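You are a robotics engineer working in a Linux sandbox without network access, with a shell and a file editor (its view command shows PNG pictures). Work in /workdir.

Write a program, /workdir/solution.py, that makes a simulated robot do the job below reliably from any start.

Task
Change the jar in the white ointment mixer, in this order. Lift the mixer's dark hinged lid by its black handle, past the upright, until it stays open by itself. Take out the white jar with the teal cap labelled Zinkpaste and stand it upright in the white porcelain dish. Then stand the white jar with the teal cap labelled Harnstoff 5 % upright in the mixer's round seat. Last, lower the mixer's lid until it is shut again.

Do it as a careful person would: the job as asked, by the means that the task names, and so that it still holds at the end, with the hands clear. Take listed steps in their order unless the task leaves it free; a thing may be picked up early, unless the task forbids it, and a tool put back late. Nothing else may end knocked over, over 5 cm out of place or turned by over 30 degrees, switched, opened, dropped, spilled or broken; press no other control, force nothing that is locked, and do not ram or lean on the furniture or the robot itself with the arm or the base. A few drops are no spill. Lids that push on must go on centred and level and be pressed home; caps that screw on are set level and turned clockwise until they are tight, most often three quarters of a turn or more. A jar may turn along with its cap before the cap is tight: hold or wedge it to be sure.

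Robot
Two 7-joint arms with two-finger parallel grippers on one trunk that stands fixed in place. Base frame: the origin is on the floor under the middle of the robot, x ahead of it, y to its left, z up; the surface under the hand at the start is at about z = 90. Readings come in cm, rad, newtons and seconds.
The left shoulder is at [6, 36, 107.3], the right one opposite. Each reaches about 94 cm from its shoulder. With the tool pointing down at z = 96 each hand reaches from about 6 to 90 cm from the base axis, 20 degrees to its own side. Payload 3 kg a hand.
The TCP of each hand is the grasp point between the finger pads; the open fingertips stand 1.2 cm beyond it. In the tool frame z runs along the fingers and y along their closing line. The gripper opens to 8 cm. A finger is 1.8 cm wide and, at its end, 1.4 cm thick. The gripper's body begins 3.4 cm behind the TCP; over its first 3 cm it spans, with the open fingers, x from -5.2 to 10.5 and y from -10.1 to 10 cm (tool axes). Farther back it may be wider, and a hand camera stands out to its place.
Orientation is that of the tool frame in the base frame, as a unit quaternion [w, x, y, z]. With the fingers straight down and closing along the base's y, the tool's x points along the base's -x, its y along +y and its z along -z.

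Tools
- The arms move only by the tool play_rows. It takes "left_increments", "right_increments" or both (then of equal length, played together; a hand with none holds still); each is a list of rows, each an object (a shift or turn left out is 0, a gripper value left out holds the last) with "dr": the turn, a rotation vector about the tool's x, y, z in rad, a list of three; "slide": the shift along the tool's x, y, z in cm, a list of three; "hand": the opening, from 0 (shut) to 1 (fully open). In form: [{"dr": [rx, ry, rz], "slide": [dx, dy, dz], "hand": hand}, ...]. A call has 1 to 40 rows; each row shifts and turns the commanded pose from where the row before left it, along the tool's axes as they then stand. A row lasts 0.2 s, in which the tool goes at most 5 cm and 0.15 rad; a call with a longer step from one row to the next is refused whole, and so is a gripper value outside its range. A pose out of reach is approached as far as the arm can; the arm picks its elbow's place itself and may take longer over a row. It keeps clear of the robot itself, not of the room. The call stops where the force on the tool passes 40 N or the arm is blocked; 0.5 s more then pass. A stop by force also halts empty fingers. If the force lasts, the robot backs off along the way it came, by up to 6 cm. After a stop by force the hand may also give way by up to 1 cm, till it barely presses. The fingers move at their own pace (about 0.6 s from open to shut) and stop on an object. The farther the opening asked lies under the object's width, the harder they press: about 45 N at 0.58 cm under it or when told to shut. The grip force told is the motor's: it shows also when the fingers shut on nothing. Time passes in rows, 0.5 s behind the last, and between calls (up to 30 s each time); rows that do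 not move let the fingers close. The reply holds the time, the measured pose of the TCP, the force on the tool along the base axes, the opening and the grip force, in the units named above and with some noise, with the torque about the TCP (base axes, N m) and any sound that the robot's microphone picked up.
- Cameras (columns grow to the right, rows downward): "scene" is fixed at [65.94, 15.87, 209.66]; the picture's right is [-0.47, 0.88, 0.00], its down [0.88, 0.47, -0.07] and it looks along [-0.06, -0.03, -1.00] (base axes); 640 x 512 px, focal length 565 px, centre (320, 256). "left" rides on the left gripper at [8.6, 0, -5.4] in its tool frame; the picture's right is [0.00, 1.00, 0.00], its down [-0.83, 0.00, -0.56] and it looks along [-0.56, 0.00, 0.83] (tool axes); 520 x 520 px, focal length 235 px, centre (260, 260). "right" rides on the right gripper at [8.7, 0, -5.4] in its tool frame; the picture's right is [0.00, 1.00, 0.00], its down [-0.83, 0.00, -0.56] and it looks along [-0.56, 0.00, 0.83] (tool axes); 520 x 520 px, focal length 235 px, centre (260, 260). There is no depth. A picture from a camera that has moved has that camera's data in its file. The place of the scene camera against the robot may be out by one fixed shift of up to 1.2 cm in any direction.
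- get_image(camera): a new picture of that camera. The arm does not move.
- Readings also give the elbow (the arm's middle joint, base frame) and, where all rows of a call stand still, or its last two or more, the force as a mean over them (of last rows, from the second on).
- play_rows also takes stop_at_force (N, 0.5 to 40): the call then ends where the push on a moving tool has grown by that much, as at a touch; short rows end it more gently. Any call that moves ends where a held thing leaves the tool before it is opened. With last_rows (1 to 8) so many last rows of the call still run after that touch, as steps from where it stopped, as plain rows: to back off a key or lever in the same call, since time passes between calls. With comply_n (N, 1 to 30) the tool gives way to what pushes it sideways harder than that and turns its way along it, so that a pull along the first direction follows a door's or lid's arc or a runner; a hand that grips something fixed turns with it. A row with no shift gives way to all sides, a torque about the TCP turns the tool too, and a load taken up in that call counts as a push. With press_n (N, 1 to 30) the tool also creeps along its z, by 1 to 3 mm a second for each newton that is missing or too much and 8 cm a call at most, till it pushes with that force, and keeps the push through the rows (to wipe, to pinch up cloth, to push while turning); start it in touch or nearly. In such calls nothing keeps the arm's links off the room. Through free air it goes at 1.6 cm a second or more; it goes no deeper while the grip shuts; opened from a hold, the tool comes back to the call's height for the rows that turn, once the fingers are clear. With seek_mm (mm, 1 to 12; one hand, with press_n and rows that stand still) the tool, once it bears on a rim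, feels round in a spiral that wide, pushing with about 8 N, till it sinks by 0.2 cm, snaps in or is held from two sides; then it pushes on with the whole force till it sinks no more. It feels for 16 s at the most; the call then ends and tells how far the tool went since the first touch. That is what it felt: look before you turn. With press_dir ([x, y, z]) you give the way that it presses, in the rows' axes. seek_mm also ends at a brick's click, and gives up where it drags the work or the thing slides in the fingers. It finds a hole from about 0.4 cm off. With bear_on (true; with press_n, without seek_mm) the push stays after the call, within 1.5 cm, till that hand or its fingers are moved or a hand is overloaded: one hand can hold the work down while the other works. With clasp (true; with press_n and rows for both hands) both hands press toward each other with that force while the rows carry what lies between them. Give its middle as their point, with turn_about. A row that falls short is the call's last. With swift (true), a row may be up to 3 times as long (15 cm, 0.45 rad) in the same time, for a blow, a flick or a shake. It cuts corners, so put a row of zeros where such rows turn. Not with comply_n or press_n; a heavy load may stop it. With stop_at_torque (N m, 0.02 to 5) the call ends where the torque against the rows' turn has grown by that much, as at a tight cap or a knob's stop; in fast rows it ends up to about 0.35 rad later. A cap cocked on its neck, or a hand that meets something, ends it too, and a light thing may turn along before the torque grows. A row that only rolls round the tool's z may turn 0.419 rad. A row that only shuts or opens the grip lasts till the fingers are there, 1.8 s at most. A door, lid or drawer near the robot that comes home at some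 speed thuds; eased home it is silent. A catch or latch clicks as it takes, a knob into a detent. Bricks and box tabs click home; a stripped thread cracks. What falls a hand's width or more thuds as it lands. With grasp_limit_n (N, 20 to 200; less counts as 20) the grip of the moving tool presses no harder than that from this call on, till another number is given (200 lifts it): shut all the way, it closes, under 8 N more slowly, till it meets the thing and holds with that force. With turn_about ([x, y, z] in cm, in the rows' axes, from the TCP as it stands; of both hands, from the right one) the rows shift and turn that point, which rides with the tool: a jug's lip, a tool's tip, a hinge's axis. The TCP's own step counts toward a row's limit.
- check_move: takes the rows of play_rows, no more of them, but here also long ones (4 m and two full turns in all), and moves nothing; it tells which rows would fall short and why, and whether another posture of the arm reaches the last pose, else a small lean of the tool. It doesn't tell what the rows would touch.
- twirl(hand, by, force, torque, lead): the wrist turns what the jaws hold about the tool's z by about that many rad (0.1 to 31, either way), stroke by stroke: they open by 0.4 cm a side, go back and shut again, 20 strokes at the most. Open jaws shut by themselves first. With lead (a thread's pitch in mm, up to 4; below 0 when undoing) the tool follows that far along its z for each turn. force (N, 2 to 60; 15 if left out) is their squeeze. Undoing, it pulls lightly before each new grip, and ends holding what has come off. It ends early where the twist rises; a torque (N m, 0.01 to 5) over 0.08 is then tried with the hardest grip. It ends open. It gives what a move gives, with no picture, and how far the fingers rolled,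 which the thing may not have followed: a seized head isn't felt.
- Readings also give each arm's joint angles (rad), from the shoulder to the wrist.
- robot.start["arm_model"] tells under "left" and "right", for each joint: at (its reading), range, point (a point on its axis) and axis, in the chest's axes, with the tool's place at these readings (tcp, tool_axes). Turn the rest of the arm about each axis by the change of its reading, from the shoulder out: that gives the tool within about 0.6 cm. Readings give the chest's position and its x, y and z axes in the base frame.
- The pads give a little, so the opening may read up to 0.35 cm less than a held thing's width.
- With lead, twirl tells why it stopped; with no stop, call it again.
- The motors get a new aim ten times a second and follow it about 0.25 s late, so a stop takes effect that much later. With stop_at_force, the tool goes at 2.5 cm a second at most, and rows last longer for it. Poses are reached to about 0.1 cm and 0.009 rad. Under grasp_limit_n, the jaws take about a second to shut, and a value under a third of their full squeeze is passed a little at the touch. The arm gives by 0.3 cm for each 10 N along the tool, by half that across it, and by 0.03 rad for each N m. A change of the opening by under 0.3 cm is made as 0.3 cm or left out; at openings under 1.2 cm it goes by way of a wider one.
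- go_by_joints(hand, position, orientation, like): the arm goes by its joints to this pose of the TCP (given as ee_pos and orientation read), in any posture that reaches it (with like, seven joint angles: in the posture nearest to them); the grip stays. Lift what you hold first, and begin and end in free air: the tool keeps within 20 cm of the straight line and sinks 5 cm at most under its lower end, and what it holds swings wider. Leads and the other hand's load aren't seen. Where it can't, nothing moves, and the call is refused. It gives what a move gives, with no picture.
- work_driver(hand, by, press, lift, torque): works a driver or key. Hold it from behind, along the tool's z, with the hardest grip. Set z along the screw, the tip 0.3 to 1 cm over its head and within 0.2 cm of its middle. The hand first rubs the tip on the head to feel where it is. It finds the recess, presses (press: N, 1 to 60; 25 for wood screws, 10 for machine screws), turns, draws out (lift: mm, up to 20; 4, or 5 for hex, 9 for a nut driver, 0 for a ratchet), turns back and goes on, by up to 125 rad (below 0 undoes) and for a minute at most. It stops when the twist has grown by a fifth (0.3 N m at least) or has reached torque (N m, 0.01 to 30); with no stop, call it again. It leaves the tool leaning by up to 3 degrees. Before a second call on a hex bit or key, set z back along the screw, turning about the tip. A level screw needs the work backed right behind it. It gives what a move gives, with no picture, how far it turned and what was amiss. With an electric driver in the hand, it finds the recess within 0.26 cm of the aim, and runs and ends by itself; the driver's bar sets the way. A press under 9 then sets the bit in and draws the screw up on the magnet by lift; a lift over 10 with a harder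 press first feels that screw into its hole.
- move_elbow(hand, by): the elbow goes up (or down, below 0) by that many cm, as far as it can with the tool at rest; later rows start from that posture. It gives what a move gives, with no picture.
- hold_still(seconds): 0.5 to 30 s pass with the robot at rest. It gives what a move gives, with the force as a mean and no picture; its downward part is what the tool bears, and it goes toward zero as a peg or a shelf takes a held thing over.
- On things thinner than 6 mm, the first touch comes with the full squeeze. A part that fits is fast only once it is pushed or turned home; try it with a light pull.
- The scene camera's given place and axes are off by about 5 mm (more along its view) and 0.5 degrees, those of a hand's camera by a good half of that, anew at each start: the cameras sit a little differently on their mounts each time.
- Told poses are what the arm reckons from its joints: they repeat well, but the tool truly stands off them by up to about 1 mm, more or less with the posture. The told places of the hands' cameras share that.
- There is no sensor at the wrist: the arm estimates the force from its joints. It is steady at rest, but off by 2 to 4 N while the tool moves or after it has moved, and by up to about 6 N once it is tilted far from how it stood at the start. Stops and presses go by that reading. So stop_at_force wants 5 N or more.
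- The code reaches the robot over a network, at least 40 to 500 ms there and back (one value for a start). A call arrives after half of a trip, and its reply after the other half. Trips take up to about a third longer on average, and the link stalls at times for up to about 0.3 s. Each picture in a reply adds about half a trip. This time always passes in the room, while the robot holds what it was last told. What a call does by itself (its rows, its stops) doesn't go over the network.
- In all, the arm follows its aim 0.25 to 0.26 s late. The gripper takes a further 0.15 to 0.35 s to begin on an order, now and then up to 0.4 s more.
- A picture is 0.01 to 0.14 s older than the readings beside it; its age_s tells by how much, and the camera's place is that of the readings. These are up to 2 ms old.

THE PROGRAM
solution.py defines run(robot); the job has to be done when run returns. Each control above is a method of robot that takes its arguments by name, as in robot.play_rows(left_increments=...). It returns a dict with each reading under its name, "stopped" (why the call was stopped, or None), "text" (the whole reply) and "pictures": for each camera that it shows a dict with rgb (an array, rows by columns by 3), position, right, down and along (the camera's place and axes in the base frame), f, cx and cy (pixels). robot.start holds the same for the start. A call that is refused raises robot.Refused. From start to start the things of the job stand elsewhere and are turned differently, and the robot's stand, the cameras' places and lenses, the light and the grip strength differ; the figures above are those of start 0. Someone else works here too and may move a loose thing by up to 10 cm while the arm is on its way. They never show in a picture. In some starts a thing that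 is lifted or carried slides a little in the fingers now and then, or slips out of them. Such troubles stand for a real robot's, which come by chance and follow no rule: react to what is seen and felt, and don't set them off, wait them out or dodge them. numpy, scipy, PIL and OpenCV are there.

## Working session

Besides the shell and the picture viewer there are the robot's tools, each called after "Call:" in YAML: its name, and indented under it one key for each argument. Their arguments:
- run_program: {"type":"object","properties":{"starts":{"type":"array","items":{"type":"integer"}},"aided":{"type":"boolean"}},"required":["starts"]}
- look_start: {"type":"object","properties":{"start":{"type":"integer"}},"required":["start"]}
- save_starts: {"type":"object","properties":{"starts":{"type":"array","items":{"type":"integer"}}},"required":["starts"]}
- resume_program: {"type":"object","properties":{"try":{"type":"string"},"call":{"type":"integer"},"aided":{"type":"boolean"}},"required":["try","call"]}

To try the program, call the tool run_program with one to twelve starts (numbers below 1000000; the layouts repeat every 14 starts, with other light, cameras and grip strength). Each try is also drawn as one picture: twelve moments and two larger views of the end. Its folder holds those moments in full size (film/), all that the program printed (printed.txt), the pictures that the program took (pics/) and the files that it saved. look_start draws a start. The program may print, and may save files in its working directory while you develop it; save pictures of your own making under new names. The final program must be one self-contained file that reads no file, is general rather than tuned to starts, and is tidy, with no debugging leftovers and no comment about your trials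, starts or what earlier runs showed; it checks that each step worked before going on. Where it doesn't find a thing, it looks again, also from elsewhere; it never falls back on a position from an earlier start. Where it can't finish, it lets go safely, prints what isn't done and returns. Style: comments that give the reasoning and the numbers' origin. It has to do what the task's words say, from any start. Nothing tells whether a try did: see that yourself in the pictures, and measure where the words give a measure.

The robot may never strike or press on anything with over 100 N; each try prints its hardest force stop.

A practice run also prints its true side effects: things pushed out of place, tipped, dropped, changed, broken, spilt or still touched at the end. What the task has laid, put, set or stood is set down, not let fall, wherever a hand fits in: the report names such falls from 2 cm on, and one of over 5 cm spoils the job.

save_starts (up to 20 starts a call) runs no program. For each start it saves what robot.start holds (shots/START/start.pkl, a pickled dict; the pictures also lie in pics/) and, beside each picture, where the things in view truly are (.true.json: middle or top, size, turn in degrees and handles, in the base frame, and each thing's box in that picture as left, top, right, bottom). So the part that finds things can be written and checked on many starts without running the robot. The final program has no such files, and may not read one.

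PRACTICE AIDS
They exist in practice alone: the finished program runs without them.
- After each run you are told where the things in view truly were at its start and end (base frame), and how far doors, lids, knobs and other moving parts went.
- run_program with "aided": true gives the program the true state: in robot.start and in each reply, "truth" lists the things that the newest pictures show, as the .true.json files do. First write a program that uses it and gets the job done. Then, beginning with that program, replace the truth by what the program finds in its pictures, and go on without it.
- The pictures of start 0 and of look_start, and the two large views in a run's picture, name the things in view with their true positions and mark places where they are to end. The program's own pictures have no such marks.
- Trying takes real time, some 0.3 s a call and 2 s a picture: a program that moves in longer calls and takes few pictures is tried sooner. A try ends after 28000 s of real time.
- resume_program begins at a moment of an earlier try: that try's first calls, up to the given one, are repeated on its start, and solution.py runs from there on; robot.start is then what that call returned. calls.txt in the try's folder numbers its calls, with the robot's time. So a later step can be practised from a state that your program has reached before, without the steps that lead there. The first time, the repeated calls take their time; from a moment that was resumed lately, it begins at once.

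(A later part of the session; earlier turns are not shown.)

```bash
cd /workdir; sed -n 1,420p solution.py
```

```text
"""Change the jar in the ointment mixer: open the lid, stand the old jar in the dish, seat the new one, shut the lid.

Every place comes from the pictures: the outline of a simple solid of known size is fitted to the edges that a
camera shows. Lengths are in cm, angles in degrees, forces in newtons.
"""
from contextlib import suppress
from itertools import islice, permutations

import cv2
import numpy as np
from scipy.optimize import minimize
from scipy.spatial.transform import Rotation

Y, Z = np.eye(3)[1:]
SQUARE = 90


# ---------------------------------------------------------------- geometry

def turn(axis, degrees):
    return Rotation.from_rotvec(np.asarray(axis, float) * np.radians(degrees)).as_matrix()


def leaning(tilt, heading=0.0):
    """Tool axes with the fingers swung forward from straight down by tilt, the camera on the near, low side."""
    return turn(Z, heading) @ turn(Y, -tilt) @ np.diag([-1.0, 1.0, -1.0])


def tilt_of(axes):
    """How far the fingers are from pointing straight down."""
    return np.degrees(np.arccos(np.clip(-axes[2, 2], -1, 1)))


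def strides(way, step, swing):
    """Poses at most step cm and swing rad apart, on straight lines from each pose of the way to the next."""
    poses = [way[0]]
    for (position, axes), (goal, goal_axes) in zip(way, way[1:]):
        spin = Rotation.from_matrix(axes.T @ goal_axes).as_rotvec()
        n = int(np.ceil(max(np.linalg.norm(goal - position) / step, np.linalg.norm(spin) / swing) - 1e-6))
        poses += [(position + k / n * (goal - position), axes @ Rotation.from_rotvec(k / n * spin).as_matrix())
                  for k in range(1, n + 1)]
    return poses


def unit(vector):
    return vector / np.linalg.norm(vector, axis=-1, keepdims=True)


def bearing(vector):
    return np.degrees(np.arctan2(vector[1], vector[0]))


def apart(a, b):
    """Distance in plan."""
    return float(np.hypot(a[0] - b[0], a[1] - b[1]))


def box(xs, ys, zs):
    return np.array([[x, y, z] for x in xs for y in ys for z in zs], float)


def rings(*levels, n=48):
    """Points on circles about z, each given as (radius, z)."""
    a = np.arange(n) * 2 * np.pi / n
    return np.vstack([np.column_stack([r * np.cos(a), r * np.sin(a), np.full(n, z)]) for r, z in levels])


# ---------------------------------------------------------------- the things' own sizes, measured off pictures

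BENCH = 90.0        # nominal height of the work top; the mixer, once found, gives the true one

# Mixer axes: origin in the middle of the hinge, x from its front to its back, y along the hinge, z up.
HINGE_HEIGHT = 15.5
HOOD = box([-22, 0], [-11.95, 11.95], [-0.4, 5.55])     # the lid is a box of 0.5 cm sheet, open below
HOOD_RIM = HOOD[HOOD[:, 2] < 0]
HOOD_EDGE = np.array([-22, 0, 5.55])                    # its upper front edge
HOOD_WALL = np.array([-18.5, 11.72, 0.4])               # a place to pinch its left wall
BAR, BAR_RADIUS = np.array([-19.5, 0, 8.5]), 0.5        # the handle's bar
BAR_SOLID = BAR + rings((0.2, -4.4), (0.48, -3.95), (0.48, 3.95), (0.2, 4.4), n=16)[:, [0, 2, 1]]
FULLY_OPEN = 100.0
KEYS = [("green", box([-26.27, -24.63], [-3.42, -0.58], [-5.5, -5.0])),     # START
        ("red", box([-26.27, -24.63], [-7.92, -5.08], [-5.5, -5.0])),       # STOP
        ("red", box([-26.88, -24.02], [-12.35, -10.75], [-5.5, -4.9]))]     # power switch
SEAT, SEAT_DEPTH = np.array([-12, 0, -3.8]), 3.1        # the middle of the floor of the round cup, in a square well
RIM = -0.5                                              # the top of the housing round that well
# What the hand has to keep off, as (low corner, high corner).
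FIXTURES = np.array([([-28.5, -14, -16], [-22.5, 14, -4.6]),    # key panel
                     ([-31, -8, -12], [-28, -4, -7]),           # time dial
                     ([-22.5, -14, -16], [1.5, 14, -4.1]),      # housing up to the turntable
                     ([-22.7, -14, -16], [-20.4, 14, RIM]),     # the well's four walls
                     ([-3.5, -14, -16], [1.5, 14, RIM]),
                     ([-22.7, -14, -16], [1.5, -9, RIM]),
                     ([-22.7, 9, -16], [1.5, 14, RIM]),
                     ([-0.5, -12, 0], [13, 12, 23]),            # open lid
                     ([1.5, -99, 31.5], [25, 99, 60]),          # wall shelf with its brackets
                     ([-99, -99, -30], [99, 99, -15.5])])       # work top

# Jar axes: origin in the middle of the top of the cap, z up.
JAR_HEIGHT, JAR_RADIUS = 7.53, 2.98
CAP = rings((2.88, 0), (2.98, -0.15), (2.98, -1.5), (2.9, -2.0))
JAR = rings((JAR_RADIUS, 0), (JAR_RADIUS, -JAR_HEIGHT), n=16)

# The dish's place is the middle of its flat floor, which is just as wide as a jar.
DISH_FLOOR, DISH_DEPTH, DISH_RADIUS = 0.7, 3.55, 5.92
DISH_RIM = rings((DISH_RADIUS, DISH_DEPTH), (DISH_RADIUS, DISH_DEPTH - 0.15))

# The hand in tool axes, from the robot's description and from pictures of it.
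TIP = 1.2           # the fingertips stand this far beyond the TCP
PAD = 0.3           # and the middles of the pads this far
PALM = 3.4          # the gripper's body begins this far behind it
FINGER = 0.95       # half a finger's width
CAMERA_AT = np.array([8.572, 0.0, -5.402])
CAMERA_AXES = np.array([[0, -0.827, -0.5622], [1, 0, 0], [0, -0.5622, 0.827]])
OPEN_PAD = np.array([[0.9, 4.88, 0.94], [0.9, 4.9, -0.46], [-0.9, 4.81, -0.53], [-0.9, 4.0, -0.5],
                     [-0.9, 4.01, 0.9], [-0.9, 4.08, 1.32], [0.9, 3.82, 0.92]])
OPEN_FINGERS = box([-0.9, 0, 0.9], [-5.3, -4.65, -4, 4, 4.65, 5.3], [TIP, -0.5])
HAND = np.vstack([box([-2.2, 2.2], np.linspace(-10.1, 10.1, 9), [-PALM, -10]),      # body
                  box([-5.3], [-1.7, 1.7], [-4.7, -8.2]),                           # its plug
                  box([7.5, 9.3, 11.2], [-1.3, 1.3], [-4.9, -8.2]),                 # camera
                  box([-1, 1], [-6.6, 6.6], [-2.4]),                                # open fingers' knuckles
                  rings((5.5, -12), (5.5, -20), (5.5, -28), n=8)])                  # wrist
SHOULDER = np.array([6.0, 36.0, 107.3])
# The arm's last joint axis passes 8.8 cm beside its wrist centre, 20.7 cm behind the TCP. Stretched, the wrist
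# centre is 71.9 cm from the shoulder; the last centimetre is left unused, for the arm tracks badly there.
WRIST_BACK, WRIST_ASIDE, ARM_LENGTH = 20.7, 8.8, 71.0


class Trouble(Exception):
    """A step cannot be finished."""


class Cramped(Trouble):
    """The arm cannot go on from the posture that it is in."""


class Dropped(Exception):
    """The jar has left the fingers."""


# ---------------------------------------------------------------- pictures

def white_gains(rgb):
    """Channel gains that undo a camera's colour cast: most of this room is grey or white."""
    px = cv2.GaussianBlur(rgb.astype(np.float32), (0, 0), 1.0).reshape(-1, 3)
    px = px[(px[:, 1] > 60) & (px.max(1) < 245)]
    return (1 / np.median(px / px[:, 1:2], 0)).astype(np.float32)


class View:
    """A picture with its camera's geometry and with maps in which one kind of thing stands out."""

    def __init__(self, picture, gains, mount=None):
        roll, shift = mount or (np.eye(3), np.zeros(3))
        told = np.column_stack([picture["right"], picture["down"], picture["along"]])
        self.axes = told @ roll
        self.eye = np.asarray(picture["position"], float) + told @ shift
        self.f = picture["f"]
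        self.centre = np.array([picture["cx"], picture["cy"]]) - 0.5
        r, g, b = np.moveaxis(cv2.GaussianBlur(picture["rgb"].astype(np.float32), (0, 0), 0.8) * gains, -1, 0)
        level = (r + g + b) / 3 + 8
        exposure = float(np.median(level))
        # Linear in the light, so that a blurred edge stays where it is.
        self.light = level / exposure
        self.dark = -self.light
        self.tint = (np.minimum(g, b) - r) / exposure
        self.smoke = (b - g) / exposure - 0.15 * self.light     # the hood is darker and bluer than the wall tiles
        # Independent of the light, for thresholds.
        self.red = (r - np.maximum(g, b)) / level
        self.green = (g - np.maximum(r, b)) / level
        self.teal = (np.minimum(g, b) - r) / level
        self.jade = (2 * g - r - b) / level                     # tells a cap from the bluer seat and hood
        self.cap = (self.jade > 0.37) & (self.teal > 0.3)       # jade is 0.6 on a cap and 0.2 on the seat
        self.free = np.ones(level.shape, np.float32)

    def pixel(self, points):
        c = (np.asarray(points, float) - self.eye) @ self.axes
        return self.centre + self.f * c[..., :2] / np.maximum(c[..., 2:], 0.5)

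    def ray(self, pixel):
        return unit(self.axes @ np.append((np.asarray(pixel, float) - self.centre) / self.f, 1.0))

    def on_level(self, pixel, z):
        ray = self.ray(pixel)
        return self.eye + ray * (z - self.eye[2]) / ray[2]

    def plan(self, xs, ys, z):
        """The brightness on a level grid, NaN where that is not in view."""
        grid = np.stack(np.meshgrid(xs, ys, [z], indexing="ij"), -1)[:, :, 0]
        return sample(np.where(self.free > 0, self.light, np.nan), self.pixel(grid))

    def hide(self, solid):
        """Leave out what lies behind this convex solid."""
        hull = cv2.convexHull(np.clip(self.pixel(solid), -9999, 9999).astype(np.int32))
        cv2.fillConvexPoly(self.free, hull, 0)

    def patches(self, mask, least):
        """Middle and area, in pixels, of each patch of the mask."""
        _, _, stats, middles = cv2.connectedComponentsWithStats((mask & (self.free > 0)).astype(np.uint8))
        return [(m, a) for m, a in zip(middles[1:], stats[1:, cv2.CC_STAT_AREA]) if a >= least]


def sample(image, pixels):
    """The image's values at these places, NaN outside it."""
    p = np.asarray(pixels, np.float32)
    flat = p.reshape(p.shape[0], -1, 2)
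    return cv2.remap(image, flat[..., 0], flat[..., 1], cv2.INTER_LINEAR,
                     borderMode=cv2.BORDER_CONSTANT, borderValue=np.nan).reshape(p.shape[:-1])


class Outline:
    """The outline of a convex solid, body(x), which in image is brighter than its ground by at least step.

    covered lists those of the solid's corners that something else hides.
    """

    POINTS = 120

    def __init__(self, view, image, body, step, covered=()):
        self.view, self.image, self.body, self.step, self.covered = view, image, body, step, covered

    def search(self, x, reach):
        """Spread points along the outline and find the edge within reach pixels of each."""
        px = self.view.pixel(self.body(x))
        i = cv2.convexHull(px.astype(np.float32), returnPoints=False)[:, 0]
        j = np.roll(i, -1)
        along = np.append(0, np.cumsum(np.linalg.norm(px[j] - px[i], axis=1)))
        s = (np.arange(self.POINTS) + 0.5) * along[-1] / self.POINTS
        k = np.searchsorted(along, s) - 1
        self.i, self.j, self.share = i[k], j[k], ((s - along[k]) / np.diff(along)[k])[:, None]
        d = px[self.j] - px[self.i]
        self.normal = np.column_stack([d[:, 1], -d[:, 0]]) / np.linalg.norm(d, axis=1)[:, None]
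        base = self.points(x)
        offsets = np.arange(-reach - 1.5, reach + 1.75, 0.5)
        profile = sample(self.image, base[:, None] + offsets[None, :, None] * self.normal[:, None])
        fall, offsets = np.nan_to_num(profile[:, :-4] - profile[:, 4:]), offsets[2:-2]
        k = 1 + np.argmax((fall * np.exp(-0.5 * (offsets / reach) ** 2))[:, 1:-1], axis=1)
        a, b, c = (fall[np.arange(len(k)), k + m] for m in (-1, 0, 1))
        shift = offsets[k] + 0.5 * np.clip((c - a) / (2 * np.maximum(2 * b - a - c, 1e-6)), -1, 1)
        self.edge = base + shift[:, None] * self.normal
        self.seen = (sample(self.view.free, base) > 0.99) & ~np.isin([self.i, self.j], self.covered).all(0)
        self.weight = self.seen * np.clip(b / self.step - 0.5, 0, 1)

    def points(self, x):
        px = self.view.pixel(self.body(x))
        return px[self.i] * (1 - self.share) + px[self.j] * self.share

    def residual(self, x):
        return np.sum((self.points(x) - self.edge) * self.normal, axis=1)

    def support(self, x):
        """The share of the visible outline that lies on an edge; a mere scrap of it in view counts for little."""
        hits = (self.weight > 0.5) & (np.abs(self.residual(x)) < 1.5)
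        return hits.sum() / max(self.seen.sum(), 0.4 * self.POINTS)


WIDE, NARROW = (12, 10, 6, 4, 2.5, 2.5), (5, 4, 2.5, 2.5)      # search reaches in pixels, round by round


def fit(outlines, start, spread, reaches=WIDE):
    """Robust least squares from start, which is trusted to about spread. Gives x and each outline's support."""
    start, spread = np.array(start, float), np.array(spread, float)
    x = start

    def residual(v):
        return np.concatenate([o.residual(v) for o in outlines])

    for reach in reaches:
        for o in outlines:
            o.search(x, reach)
        weight, r = np.concatenate([o.weight for o in outlines]), residual(x)
        jac = np.column_stack([(residual(x + 1e-3 * e) - r) / 1e-3 for e in np.diag(spread)])
        dx = np.zeros(len(x))
        for scale in (0.6, 0.4, 0.3, 0.3):
            # Neighbouring points share their errors, so each counts for a fifth.
            w = 0.2 * weight / (1 + ((r + jac @ dx) / (scale * reach)) ** 2) ** 2
            dx = -np.linalg.solve((jac.T * w) @ jac + np.eye(len(x)), (jac.T * w) @ r + (x - start) / spread)
        x = x + dx * spread
    return x, np.array([o.support(x) for o in outlines])


def find_mount(picture, gains):
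    """How a hand camera really sits (roll, shift), from where it shows the two open finger pads."""
    view = View(picture, gains)
    view.eye, view.axes = np.zeros(3), np.eye(3)
    pads = [(OPEN_PAD * [1, side, 1] - CAMERA_AT) @ CAMERA_AXES for side in (-1, 1)]
    outlines = [Outline(view, view.dark, lambda x, p=p: (p - x[:3]) @ turn(Z, x[3]), 0.1) for p in pads]
    for guess in ([0, 0, 0], [0, 0.4, 0.5], [0, -0.4, -0.5], [0.4, 0, 0], [-0.4, 0, 0], [0, 0.4, -0.5], [0, -0.4, 0.5]):
        x, support = fit(outlines, guess + [0], [0.5, 0.5, 0.5, 1], (16, 12, 8, 5, 3, 2.5))
        if support.min() > 0.7:
            return turn(Z, x[3]), x[:3]
    return None


# ---------------------------------------------------------------- finding the things

class Mixer:
    """The mixer's place, as (x, y, z of the hinge, heading)."""

    def __init__(self, place):
        self.place = np.array(place, float)
        self.hinge, self.heading = self.place[:3], self.place[3]
        self.axes = turn(Z, self.heading)
        self.bench = self.hinge[2] - HINGE_HEIGHT

    def at(self, points, lid_angle=0.0):
        """Base coordinates of points of the mixer, or of its lid at that angle."""
        return self.hinge + np.asarray(points, float) @ (self.axes @ turn(Y, lid_angle)).T

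    def local(self, points):
        return (np.asarray(points, float) - self.hinge) @ self.axes

    def distances(self, points):
        """How far each point is from the mixer, the work top and the shelf."""
        local = self.local(points)[:, None]
        return np.linalg.norm(np.maximum(np.maximum(FIXTURES[:, 0] - local, local - FIXTURES[:, 1]), 0), axis=2).min(1)

    def pose(self, point, tilt):
        return self.at(point), leaning(tilt, self.heading)

    def refined(self, views, spread):
        """Fitted to the shut lid, its handle and the keys. Gives the mixer and the support of those five."""
        parts = [("tint", HOOD, 0.015), ("dark", BAR_SOLID, 0.06)] + [(colour, key, 0.05) for colour, key in KEYS]
        outlines = [Outline(view, getattr(view, image), lambda x, solid=solid: Mixer(x).at(solid), step)
                    for view in views for image, solid, step in parts]
        place, support = fit(outlines, self.place, spread)
        return Mixer(place), support.reshape(len(views), -1).max(0)

    def lid_angle(self, view):
        """The angle at which the hood's outline fits best, None if it fits nowhere.

        Near the upright the hood's front wall is seen at a glance and mirrors the room, so that the dark outline
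        ends at its open rim. The outline may also shift by the millimetre or two that the camera's place is out.
        """
        def attempt(solid, angle, reaches):
            outline = Outline(view, view.smoke, lambda x: self.at(solid, x[0]) + [0, x[1], x[2]], 0.015)
            x, support = fit([outline], [angle, 0, 0], [2, 0.2, 0.1], reaches)
            return support[0], x[0], solid

        tries = [attempt(solid, angle, (6, 3)) for solid, least in ((HOOD, 0), (HOOD_RIM, 75))
                 for angle in np.arange(least, FULLY_OPEN + 1, 2.5)]
        _, angle, solid = max(tries, key=lambda t: t[0])
        support, angle, _ = attempt(solid, angle, NARROW)
        return float(angle) if support > 0.65 else None


def spot_mixer(view):
    """The mixer is known by its row of keys: red, red and green. Gives (support, mixer) for each such row."""
    switch, stop, start = (KEYS[i][1].mean(0) for i in (2, 1, 0))
    level = BENCH + HINGE_HEIGHT + start[2]
    reds = [view.on_level(m, level) for m, _ in view.patches(view.red > 0.15, 12)]
    greens = [view.on_level(m, level) for m, _ in view.patches(view.green > 0.06, 12)]
    found = []
    for green in greens:
        for red in reds:
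            middle = red + (green - red) * apart(stop, switch) / apart(start, switch)
            if abs(apart(green, red) - apart(start, switch)) < 1.5 and any(apart(r, middle) < 1 for r in reds):
                heading = bearing(green - red) - 90
                guess = Mixer([*(green - turn(Z, heading) @ start), heading])
                mixer, support = guess.refined([view], [1.5, 1.5, 0.5, 3])
                if support.mean() > 0.55:
                    found.append((support.mean(), mixer))
    return found


def fit_dish(views, guess, reaches=WIDE):
    """The dish's place from its bright rim, and the rim's support in the last view."""
    outlines = [Outline(view, view.light, lambda x: DISH_RIM + x, 0.04) for view in views]
    place, support = fit(outlines, guess, [1.5, 1.5, 0.05], reaches)
    return place, support[-1]


def spot_dish(view, bench):
    """Gives (support, place) for each bright disc that has the dish's width at the height of its rim."""
    cell, floor = 0.4, bench + DISH_FLOOR
    xs, ys = np.arange(25, 105, cell), np.arange(-70, 70, cell)
    slope = np.nan_to_num(np.gradient(view.plan(xs, ys, floor + DISH_DEPTH)))
    slope /= np.hypot(*slope) + 0.02        # its direction counts, not the contrast
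    offset = cell * np.mgrid[-17:18, -17:18]
    radius = np.hypot(*offset) + 1e-6
    ring = np.exp(-((radius - DISH_RADIUS) / 0.35) ** 2)
    score = -sum(cv2.filter2D(s, -1, ring * o / radius) for s, o in zip(slope, offset)) / ring.sum()
    peaks = np.argwhere((score > 0.2) & (score == cv2.dilate(score, np.ones((11, 11)))))
    fits = [fit_dish([view], [xs[i], ys[j], floor], NARROW) for i, j in peaks]
    return [(support, place) for place, support in fits if support > 0.7]


def is_bare(view, points, bench):
    """Whether the view shows nothing but smooth work top under these points and between them."""
    cell, low, high = 0.4, points[:, :2].min(0) - 2, points[:, :2].max(0) + 2
    light = view.plan(np.arange(low[0], high[0], cell), np.arange(low[1], high[1], cell), bench)
    inside = np.zeros(light.shape, np.uint8)
    cv2.fillConvexPoly(inside, cv2.convexHull(((points[:, :2] - low) / cell)[:, ::-1].astype(np.int32)), 1)
    # The median wipes out the joints of the work top. Shadows are soft: they change by under a tenth in a cell.
    smooth = cv2.medianBlur(np.nan_to_num(np.log(light), nan=-9), 5)
    contrast = cv2.morphologyEx(smooth, cv2.MORPH_GRADIENT, np.ones((3, 3)))
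    return bool(smooth[inside > 0].min() > -2 and contrast[inside > 0].max() < 0.15)


class Jar:
    """A jar's place, as x, y, z of the top of its cap and, unless it stands, its lean as a level rotation vector."""

    def __init__(self, place):
        self.place = np.append(place, [0.0, 0.0])[:5]
        self.top, self.lean = self.place[:3], np.hypot(*self.place[3:])
        if self.lean > 68:          # propped on the seat's or the dish's rim it leans by up to 60; past that it lies
            self.place[3:] *= 90 / self.lean
            self.lean = 90
        self.axes = Rotation.from_rotvec(np.radians([*self.place[3:], 0])).as_matrix()
        self.stands = self.lean < 1

    @staticmethod
    def on(floor):
        return Jar(floor + JAR_HEIGHT * Z)

    @staticmethod
    def lying_on(floor, heading):
        """With its cap toward that heading."""
        along, across, _ = turn(Z, heading).T
        return Jar([*(floor + JAR_RADIUS * Z + JAR_HEIGHT / 2 * along), *(90 * across[:2])])
```

Call:
run_program:
  starts: [116,117,118,119,120,121,122,123,124,125,126,127]

```text
start 116: the program ran to its end; ended at 155 s after 80 calls; force stops 0; side effects: none; picture: runs/049_start116/film.png
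truly, at the start (base frame, cm): ointment mixer lid middle [72.3, 30.0, 109.6], turned to -0.0 degrees (shut 0.0, open 100.0); catch dish top [67.7, 1.2, 90.7], turned 96.0 degrees; mixing jar middle [48.0, 11.0, 93.6], turned -90.0 degrees
truly, at the end (base frame, cm): ointment mixer lid middle [72.3, 30.0, 109.6], turned to -0.0 degrees (shut 0.0, open 100.0); mixing jar middle [67.6, 1.2, 94.3], turned -109.0 degrees; catch dish top [67.7, 1.2, 90.7], turned 96.0 degrees; ointment mixer start key middle [58.0, 28.0, 100.1], slid to -0.0 (shut 0.0, open 0.2); ointment mixer stop key middle [58.0, 23.5, 100.1], slid to -0.0 (shut 0.0, open 0.2)
truly, parts that move: ointment mixer lid turns from 0 (shut) to 100 (open) degrees: -0 at the start, -0 to 100 on the way, -0 at the end; ointment mixer stop key slides from 0 (shut) to 2 (open) mm: -0 at the start, -0 to -0 on the way, -0 at the end; ointment mixer start key slides from 0 (shut) to 2 (open) mm: -0 at the start, -0 to -0 on the way, -0 at the end; ointment mixer power switch turns from -12 (shut) to 12 (open) degrees: -12 at the start, -12 to -12 on the way, -12 at the end; ointment mixer time dial turns from 0 (shut) to 180 (open) degrees: 0 at the start, 0 to 0 on the way, 0 at the end; making bench first unit first drawer slides from 0 (shut) to 430 (open) mm: 0 at the start, 0 to 0 on the way, 0 at the end; mixer cup turns from 0 (shut) to 360 (open) degrees: -0 at the start, -0 to -0 on the way, 0 at the end; hotplate stirrer heat dial turns from 0 (shut) to 240 (open) degrees: 0 at the start, 0 to 0 on the way, 0 at the end
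The jar is changed and the lid is shut.

start 117: the program ran to its end; ended at 162 s after 80 calls; force stops 0; side effects: none; picture: runs/049_start117/film.png
truly, at the start (base frame, cm): ointment mixer lid middle [72.3, 30.0, 109.6], turned to -0.0 degrees (shut 0.0, open 100.0); catch dish top [68.8, -0.1, 90.7], turned -134.0 degrees; mixing jar middle [48.0, 11.0, 93.6], turned -90.0 degrees
truly, at the end (base frame, cm): ointment mixer lid middle [72.3, 30.0, 109.6], turned to -0.0 degrees (shut 0.0, open 100.0); mixing jar middle [68.7, 0.0, 94.3], turned -110.0 degrees; catch dish top [68.8, -0.1, 90.7], turned -134.0 degrees; ointment mixer start key middle [58.0, 28.0, 100.1], slid to -0.0 (shut 0.0, open 0.2); ointment mixer stop key middle [58.0, 23.5, 100.1], slid to -0.0 (shut 0.0, open 0.2)
truly, parts that move: ointment mixer lid turns from 0 (shut) to 100 (open) degrees: -0 at the start, -0 to 100 on the way, -0 at the end; ointment mixer stop key slides from 0 (shut) to 2 (open) mm: -0 at the start, -0 to -0 on the way, -0 at the end; ointment mixer start key slides from 0 (shut) to 2 (open) mm: -0 at the start, -0 to -0 on the way, -0 at the end; ointment mixer power switch turns from -12 (shut) to 12 (open) degrees: -12 at the start, -12 to -12 on the way, -12 at the end; ointment mixer time dial turns from 0 (shut) to 180 (open) degrees: 0 at the start, 0 to 0 on the way, 0 at the end; making bench first unit first drawer slides from 0 (shut) to 430 (open) mm: 0 at the start, 0 to 0 on the way, 0 at the end; mixer cup turns from 0 (shut) to 360 (open) degrees: 0 at the start, 0 to 0.2 on the way, 0.2 at the end; hotplate stirrer heat dial turns from 0 (shut) to 240 (open) degrees: 0 at the start, 0 to 0 on the way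, 0 at the end
The jar is changed and the lid is shut.

start 118: the program ran to its end; ended at 154 s after 80 calls; force stops 0; side effects: none; picture: runs/049_start118/film.png
truly, at the start (base frame, cm): ointment mixer lid middle [72.3, 25.0, 109.6], turned to -0.0 degrees (shut 0.0, open 100.0); catch dish top [69.7, -5.0, 90.7], turned 132.0 degrees; mixing jar middle [48.0, 6.0, 93.6], turned -90.0 degrees; lid middle [48.0, 6.0, 96.8], turned -90.0 degrees; ointment mixer power switch middle [57.9, 13.5, 100.3], turned to -12.0 degrees (shut -12.0, open 12.0)
truly, at the end (base frame, cm): ointment mixer lid middle [72.3, 25.0, 109.6], turned to -0.0 degrees (shut 0.0, open 100.0); mixing jar middle [69.4, -5.0, 94.3], turned -110.0 degrees; catch dish top [69.7, -5.0, 90.7], turned 132.0 degrees; ointment mixer start key middle [58.0, 23.0, 100.1], slid to -0.0 (shut 0.0, open 0.2)
truly, parts that move: ointment mixer lid turns from 0 (shut) to 100 (open) degrees: -0 at the start, -0 to 100 on the way, -0 at the end; ointment mixer power switch turns from -12 (shut) to 12 (open) degrees: -12 at the start, -12 to -12 on the way, -12 at the end; ointment mixer stop key slides from 0 (shut) to 2 (open) mm: -0 at the start, -0 to -0 on the way, -0 at the end; ointment mixer start key slides from 0 (shut) to 2 (open) mm: -0 at the start, -0 to -0 on the way, -0 at the end; ointment mixer time dial turns from 0 (shut) to 180 (open) degrees: 0 at the start, 0 to 0 on the way, 0 at the end; making bench first unit first drawer slides from 0 (shut) to 430 (open) mm: 0 at the start, 0 to 0 on the way, 0 at the end; mixer cup turns from 0 (shut) to 360 (open) degrees: 0 at the start, -0.1 to 0 on the way, -0.1 at the end; hotplate stirrer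 heat dial turns from 0 (shut) to 240 (open) degrees: 0 at the start, 0 to 0 on the way, 0 at the end
The jar is changed and the lid is shut.

start 119: the program ran to its end; ended at 180 s after 80 calls; force stops 0; side effects: none; picture: runs/049_start119/film.png
truly, at the start (base frame, cm): ointment mixer lid middle [72.3, 25.0, 109.6], turned to -0.0 degrees (shut 0.0, open 100.0); catch dish top [61.2, -0.5, 90.7], turned -66.0 degrees; mixing jar middle [48.0, 6.0, 93.6], turned -90.0 degrees; lid middle [48.0, 6.0, 96.8], turned -90.0 degrees
truly, at the end (base frame, cm): ointment mixer lid middle [72.3, 25.0, 109.6], turned to -0.0 degrees (shut 0.0, open 100.0); mixing jar middle [61.1, -0.4, 94.3], turned -130.0 degrees; catch dish top [61.2, -0.5, 90.7], turned -66.0 degrees; ointment mixer start key middle [58.0, 23.0, 100.1], slid to -0.0 (shut 0.0, open 0.2)
truly, parts that move: ointment mixer lid turns from 0 (shut) to 100 (open) degrees: -0 at the start, -0 to 100 on the way, -0 at the end; ointment mixer stop key slides from 0 (shut) to 2 (open) mm: -0 at the start, -0 to -0 on the way, -0 at the end; ointment mixer start key slides from 0 (shut) to 2 (open) mm: -0 at the start, -0 to -0 on the way, -0 at the end; ointment mixer power switch turns from -12 (shut) to 12 (open) degrees: -12 at the start, -12 to -12 on the way, -12 at the end; ointment mixer time dial turns from 0 (shut) to 180 (open) degrees: 0 at the start, 0 to 0 on the way, 0 at the end; making bench first unit first drawer slides from 0 (shut) to 430 (open) mm: 0 at the start, 0 to 0 on the way, 0 at the end; mixer cup turns from 0 (shut) to 360 (open) degrees: -0 at the start, -0 to -0 on the way, -0 at the end; hotplate stirrer heat dial turns from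 0 (shut) to 240 (open) degrees: 0 at the start, 0 to 0 on the way, 0 at the end
The jar is changed and the lid is shut.

start 120: the program ran to its end; ended at 148 s after 80 calls; force stops 0; side effects: none; picture: runs/049_start120/film.png
truly, at the start (base frame, cm): ointment mixer lid middle [72.3, 30.0, 109.6], turned to -0.0 degrees (shut 0.0, open 100.0); catch dish top [84.7, 1.7, 90.7], turned 105.0 degrees; mixing jar middle [48.0, 11.0, 93.6], turned -90.0 degrees; ointment mixer start key middle [58.0, 28.0, 100.1], slid to -0.0 (shut 0.0, open 0.2); ointment mixer stop key middle [58.0, 23.5, 100.1], slid to -0.0 (shut 0.0, open 0.2); ointment mixer power switch middle [57.9, 18.5, 100.3], turned to -12.0 degrees (shut -12.0, open 12.0)
truly, at the end (base frame, cm): ointment mixer lid middle [72.3, 30.0, 109.6], turned to -0.0 degrees (shut 0.0, open 100.0); mixing jar middle [84.6, 1.8, 94.3], turned -90.0 degrees; catch dish top [84.7, 1.7, 90.7], turned 105.0 degrees; ointment mixer start key middle [58.0, 28.0, 100.1], slid to -0.0 (shut 0.0, open 0.2); ointment mixer stop key middle [58.0, 23.5, 100.1], slid to -0.0 (shut 0.0, open 0.2)
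truly, parts that move: ointment mixer lid turns from 0 (shut) to 100 (open) degrees: -0 at the start, -0 to 100 on the way, -0 at the end; ointment mixer start key slides from 0 (shut) to 2 (open) mm: -0 at the start, -0 to -0 on the way, -0 at the end; ointment mixer stop key slides from 0 (shut) to 2 (open) mm: -0 at the start, -0 to -0 on the way, -0 at the end; ointment mixer power switch turns from -12 (shut) to 12 (open) degrees: -12 at the start, -12 to -12 on the way, -12 at the end; ointment mixer time dial turns from 0 (shut) to 180 (open) degrees: 0 at the start, 0 to 0 on the way, 0 at the end; making bench first unit first drawer slides from 0 (shut) to 430 (open) mm: 0 at the start, 0 to 0 on the way, 0 at the end; mixer cup turns from 0 (shut) to 360 (open) degrees: 0 at the start, 0 to 0.2 on the way, 0.1 at the end; hotplate stirrer heat dial turns from 0 (shut) to 240 (open) degrees: 0 at the start, 0 to 0 on the way, 0 at the end
The jar is changed and the lid is shut.

start 121: the program ran to its end; ended at 154 s after 80 calls; force stops 0; side effects: none; picture: runs/049_start121/film.png
truly, at the start (base frame, cm): ointment mixer lid middle [72.3, 35.0, 109.6], turned to -0.0 degrees (shut 0.0, open 100.0); catch dish top [67.8, 7.7, 90.7], turned -151.0 degrees; mixing jar middle [48.0, 16.0, 93.6], turned -90.0 degrees
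truly, at the end (base frame, cm): ointment mixer lid middle [72.3, 35.0, 109.6], turned to -0.0 degrees (shut 0.0, open 100.0); mixing jar middle [67.7, 7.7, 94.3], turned -110.0 degrees; catch dish top [67.8, 7.7, 90.7], turned -151.0 degrees; ointment mixer start key middle [58.0, 33.0, 100.1], slid to -0.0 (shut 0.0, open 0.2); ointment mixer stop key middle [58.0, 28.5, 100.1], slid to -0.0 (shut 0.0, open 0.2); ointment mixer power switch middle [57.9, 23.5, 100.3], turned to -12.0 degrees (shut -12.0, open 12.0)
truly, parts that move: ointment mixer lid turns from 0 (shut) to 100 (open) degrees: -0 at the start, -0 to 100 on the way, -0 at the end; ointment mixer stop key slides from 0 (shut) to 2 (open) mm: -0 at the start, -0 to -0 on the way, -0 at the end; ointment mixer start key slides from 0 (shut) to 2 (open) mm: -0 at the start, -0 to -0 on the way, -0 at the end; ointment mixer power switch turns from -12 (shut) to 12 (open) degrees: -12 at the start, -12 to -12 on the way, -12 at the end; ointment mixer time dial turns from 0 (shut) to 180 (open) degrees: 0 at the start, 0 to 0 on the way, 0 at the end; making bench first unit first drawer slides from 0 (shut) to 430 (open) mm: 0 at the start, 0 to 0 on the way, 0 at the end; mixer cup turns from 0 (shut) to 360 (open) degrees: -0 at the start, -0 to 0.2 on the way, 0.2 at the end; hotplate stirrer heat dial turns from 0 (shut) to 240 (open) degrees: 0 at the start, 0 to 0 on the way, 0 at the end
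The jar is changed and the lid is shut.

start 122: the program ran to its end; ended at 173 s after 89 calls; force stops 0; side effects: none; picture: runs/049_start122/film.png
truly, at the start (base frame, cm): ointment mixer lid middle [77.3, 30.0, 109.6], turned to -0.0 degrees (shut 0.0, open 100.0); catch dish top [65.5, -5.6, 90.7], turned -91.0 degrees; mixing jar middle [53.0, 11.0, 93.6], turned -90.0 degrees
truly, at the end (base frame, cm): ointment mixer lid middle [77.3, 30.0, 109.6], turned to -0.0 degrees (shut 0.0, open 100.0); mixing jar middle [65.3, -5.5, 94.3], turned -121.0 degrees; catch dish top [65.5, -5.6, 90.7], turned -91.0 degrees
truly, parts that move: ointment mixer lid turns from 0 (shut) to 100 (open) degrees: -0 at the start, -0 to 100 on the way, -0 at the end; ointment mixer stop key slides from 0 (shut) to 2 (open) mm: -0 at the start, -0 to -0 on the way, -0 at the end; ointment mixer start key slides from 0 (shut) to 2 (open) mm: -0 at the start, -0 to -0 on the way, -0 at the end; ointment mixer power switch turns from -12 (shut) to 12 (open) degrees: -12 at the start, -12 to -12 on the way, -12 at the end; ointment mixer time dial turns from 0 (shut) to 180 (open) degrees: 0 at the start, 0 to 0 on the way, 0 at the end; making bench first unit first drawer slides from 0 (shut) to 430 (open) mm: 0 at the start, 0 to 0 on the way, 0 at the end; mixer cup turns from 0 (shut) to 360 (open) degrees: -0 at the start, -0.1 to -0 on the way, -0.1 at the end; hotplate stirrer heat dial turns from 0 (shut) to 240 (open) degrees: 0 at the start, 0 to 0 on the way, 0 at the end
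The jar is changed and the lid is shut.

start 123: the program ran to its end; ended at 151 s after 80 calls; force stops 0; side effects: none; picture: runs/049_start123/film.png
truly, at the start (base frame, cm): ointment mixer lid middle [72.3, 30.0, 109.6], turned to -0.0 degrees (shut 0.0, open 100.0); catch dish top [73.2, 5.1, 90.7], turned -42.0 degrees; mixing jar middle [48.0, 11.0, 93.6], turned -90.0 degrees
truly, at the end (base frame, cm): ointment mixer lid middle [72.3, 30.0, 109.6], turned to -0.0 degrees (shut 0.0, open 100.0); mixing jar middle [73.2, 4.9, 94.3], turned -40.0 degrees; catch dish top [73.2, 5.1, 90.7], turned -42.0 degrees; ointment mixer start key middle [58.0, 28.0, 100.1], slid to -0.0 (shut 0.0, open 0.2); ointment mixer stop key middle [58.0, 23.5, 100.1], slid to -0.0 (shut 0.0, open 0.2)
truly, parts that move: ointment mixer lid turns from 0 (shut) to 100 (open) degrees: -0 at the start, -0 to 100 on the way, -0 at the end; ointment mixer stop key slides from 0 (shut) to 2 (open) mm: -0 at the start, -0 to -0 on the way, -0 at the end; ointment mixer start key slides from 0 (shut) to 2 (open) mm: -0 at the start, -0 to -0 on the way, -0 at the end; ointment mixer power switch turns from -12 (shut) to 12 (open) degrees: -12 at the start, -12 to -12 on the way, -12 at the end; ointment mixer time dial turns from 0 (shut) to 180 (open) degrees: 0 at the start, 0 to 0 on the way, 0 at the end; making bench first unit first drawer slides from 0 (shut) to 430 (open) mm: 0 at the start, 0 to 0 on the way, 0 at the end; mixer cup turns from 0 (shut) to 360 (open) degrees: -0 at the start, -0 to -0 on the way, 0 at the end; hotplate stirrer heat dial turns from 0 (shut) to 240 (open) degrees: 0 at the start, 0 to 0 on the way, 0 at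 the end
The jar is changed and the lid is shut.

start 124: the program ran to its end; ended at 157 s after 80 calls; force stops 0; side effects: none; picture: runs/049_start124/film.png
truly, at the start (base frame, cm): ointment mixer lid middle [72.3, 25.0, 109.6], turned to -0.0 degrees (shut 0.0, open 100.0); catch dish top [81.8, -9.9, 90.7], turned 76.0 degrees; mixing jar middle [48.0, 6.0, 93.6], turned -90.0 degrees; lid middle [48.0, 6.0, 96.8], turned -90.0 degrees
truly, at the end (base frame, cm): ointment mixer lid middle [72.3, 25.0, 109.6], turned to -0.0 degrees (shut 0.0, open 100.0); mixing jar middle [81.9, -9.9, 94.3], turned -109.0 degrees; catch dish top [81.8, -9.9, 90.7], turned 76.0 degrees; ointment mixer start key middle [58.0, 23.0, 100.1], slid to -0.0 (shut 0.0, open 0.2)
truly, parts that move: ointment mixer lid turns from 0 (shut) to 100 (open) degrees: -0 at the start, -0 to 100 on the way, -0 at the end; ointment mixer stop key slides from 0 (shut) to 2 (open) mm: -0 at the start, -0 to -0 on the way, -0 at the end; ointment mixer start key slides from 0 (shut) to 2 (open) mm: -0 at the start, -0 to -0 on the way, -0 at the end; ointment mixer power switch turns from -12 (shut) to 12 (open) degrees: -12 at the start, -12 to -12 on the way, -12 at the end; ointment mixer time dial turns from 0 (shut) to 180 (open) degrees: 0 at the start, 0 to 0 on the way, 0 at the end; making bench first unit first drawer slides from 0 (shut) to 430 (open) mm: 0 at the start, 0 to 0 on the way, 0 at the end; mixer cup turns from 0 (shut) to 360 (open) degrees: -0 at the start, -0.3 to -0 on the way, -0.3 at the end; hotplate stirrer heat dial turns from 0 (shut) to 240 (open) degrees: 0 at the start, 0 to 0 on the way, 0 at the end
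The jar is changed and the lid is shut.

start 125: the program ran to its end; ended at 171 s after 80 calls; force stops 0; side effects: none; picture: runs/049_start125/film.png
truly, at the start (base frame, cm): ointment mixer lid middle [72.3, 25.0, 109.6], turned to -0.0 degrees (shut 0.0, open 100.0); catch dish top [70.0, -4.6, 90.7], turned -143.0 degrees; mixing jar middle [48.0, 6.0, 93.6], turned -90.0 degrees
truly, at the end (base frame, cm): ointment mixer lid middle [72.3, 25.0, 109.6], turned to -0.0 degrees (shut 0.0, open 100.0); mixing jar middle [70.0, -4.5, 94.3], turned -110.0 degrees; catch dish top [70.0, -4.6, 90.7], turned -143.0 degrees; ointment mixer start key middle [58.0, 23.0, 100.1], slid to -0.0 (shut 0.0, open 0.2)
truly, parts that move: ointment mixer lid turns from 0 (shut) to 100 (open) degrees: -0 at the start, -0 to 100 on the way, -0 at the end; ointment mixer stop key slides from 0 (shut) to 2 (open) mm: -0 at the start, -0 to -0 on the way, -0 at the end; ointment mixer start key slides from 0 (shut) to 2 (open) mm: -0 at the start, -0 to -0 on the way, -0 at the end; ointment mixer power switch turns from -12 (shut) to 12 (open) degrees: -12 at the start, -12 to -12 on the way, -12 at the end; ointment mixer time dial turns from 0 (shut) to 180 (open) degrees: 0 at the start, 0 to 0 on the way, 0 at the end; making bench first unit first drawer slides from 0 (shut) to 430 (open) mm: 0 at the start, 0 to 0 on the way, 0 at the end; mixer cup turns from 0 (shut) to 360 (open) degrees: -0 at the start, -0 to -0 on the way, -0 at the end; hotplate stirrer heat dial turns from 0 (shut) to 240 (open) degrees: 0 at the start, 0 to 0 on the way, 0 at the end
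The jar is changed and the lid is shut.

start 126: the program ran to its end; ended at 160 s after 80 calls; force stops 0; side effects: none; picture: runs/049_start126/film.png
truly, at the start (base frame, cm): ointment mixer lid middle [72.3, 30.0, 109.6], turned to -0.0 degrees (shut 0.0, open 100.0); catch dish top [82.6, -4.1, 90.7], turned 18.0 degrees; mixing jar middle [48.0, 11.0, 93.6], turned -90.0 degrees; ointment mixer start key middle [58.0, 28.0, 100.1], slid to -0.0 (shut 0.0, open 0.2)
truly, at the end (base frame, cm): ointment mixer lid middle [72.3, 30.0, 109.6], turned to -0.0 degrees (shut 0.0, open 100.0); mixing jar middle [82.5, -4.0, 94.3], turned -110.0 degrees; catch dish top [82.6, -4.1, 90.7], turned 18.0 degrees; ointment mixer start key middle [58.0, 28.0, 100.1], slid to -0.0 (shut 0.0, open 0.2); ointment mixer stop key middle [58.0, 23.5, 100.1], slid to -0.0 (shut 0.0, open 0.2)
truly, parts that move: ointment mixer lid turns from 0 (shut) to 100 (open) degrees: -0 at the start, -0 to 100 on the way, -0 at the end; ointment mixer start key slides from 0 (shut) to 2 (open) mm: -0 at the start, -0 to -0 on the way, -0 at the end; ointment mixer stop key slides from 0 (shut) to 2 (open) mm: -0 at the start, -0 to -0 on the way, -0 at the end; ointment mixer power switch turns from -12 (shut) to 12 (open) degrees: -12 at the start, -12 to -12 on the way, -12 at the end; ointment mixer time dial turns from 0 (shut) to 180 (open) degrees: 0 at the start, 0 to 0 on the way, 0 at the end; making bench first unit first drawer slides from 0 (shut) to 430 (open) mm: 0 at the start, 0 to 0 on the way, 0 at the end; mixer cup turns from 0 (shut) to 360 (open) degrees: -0 at the start, -0 to 0.1 on the way, 0.1 at the end; hotplate stirrer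 heat dial turns from 0 (shut) to 240 (open) degrees: 0 at the start, 0 to 0 on the way, 0 at the end
The jar is changed and the lid is shut.

start 127: the program ran to its end; ended at 151 s after 80 calls; force stops 0; side effects: none; picture: runs/049_start127/film.png
truly, at the start (base frame, cm): ointment mixer lid middle [72.3, 25.0, 109.6], turned to -0.0 degrees (shut 0.0, open 100.0); catch dish top [72.8, -1.3, 90.7], turned 12.0 degrees; mixing jar middle [48.0, 6.0, 93.6], turned -90.0 degrees; lid middle [48.0, 6.0, 96.8], turned -90.0 degrees; ointment mixer power switch middle [57.9, 13.5, 100.3], turned to -12.0 degrees (shut -12.0, open 12.0)
truly, at the end (base frame, cm): ointment mixer lid middle [72.3, 25.0, 109.6], turned to -0.0 degrees (shut 0.0, open 100.0); mixing jar middle [72.8, -1.2, 94.3], turned -110.0 degrees; catch dish top [72.8, -1.3, 90.7], turned 12.0 degrees; ointment mixer start key middle [58.0, 23.0, 100.1], slid to -0.0 (shut 0.0, open 0.2)
truly, parts that move: ointment mixer lid turns from 0 (shut) to 100 (open) degrees: -0 at the start, -0 to 100 on the way, -0 at the end; ointment mixer power switch turns from -12 (shut) to 12 (open) degrees: -12 at the start, -12 to -12 on the way, -12 at the end; ointment mixer stop key slides from 0 (shut) to 2 (open) mm: -0 at the start, -0 to -0 on the way, -0 at the end; ointment mixer start key slides from 0 (shut) to 2 (open) mm: -0 at the start, -0 to -0 on the way, -0 at the end; ointment mixer time dial turns from 0 (shut) to 180 (open) degrees: 0 at the start, 0 to 0 on the way, 0 at the end; making bench first unit first drawer slides from 0 (shut) to 430 (open) mm: 0 at the start, 0 to 0 on the way, 0 at the end; mixer cup turns from 0 (shut) to 360 (open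) degrees: 0 at the start, 0 to 0.3 on the way, 0.3 at the end; hotplate stirrer heat dial turns from 0 (shut) to 240 (open) degrees: 0 at the start, 0 to 0 on the way, 0 at the end
The jar is changed and the lid is shut.
```

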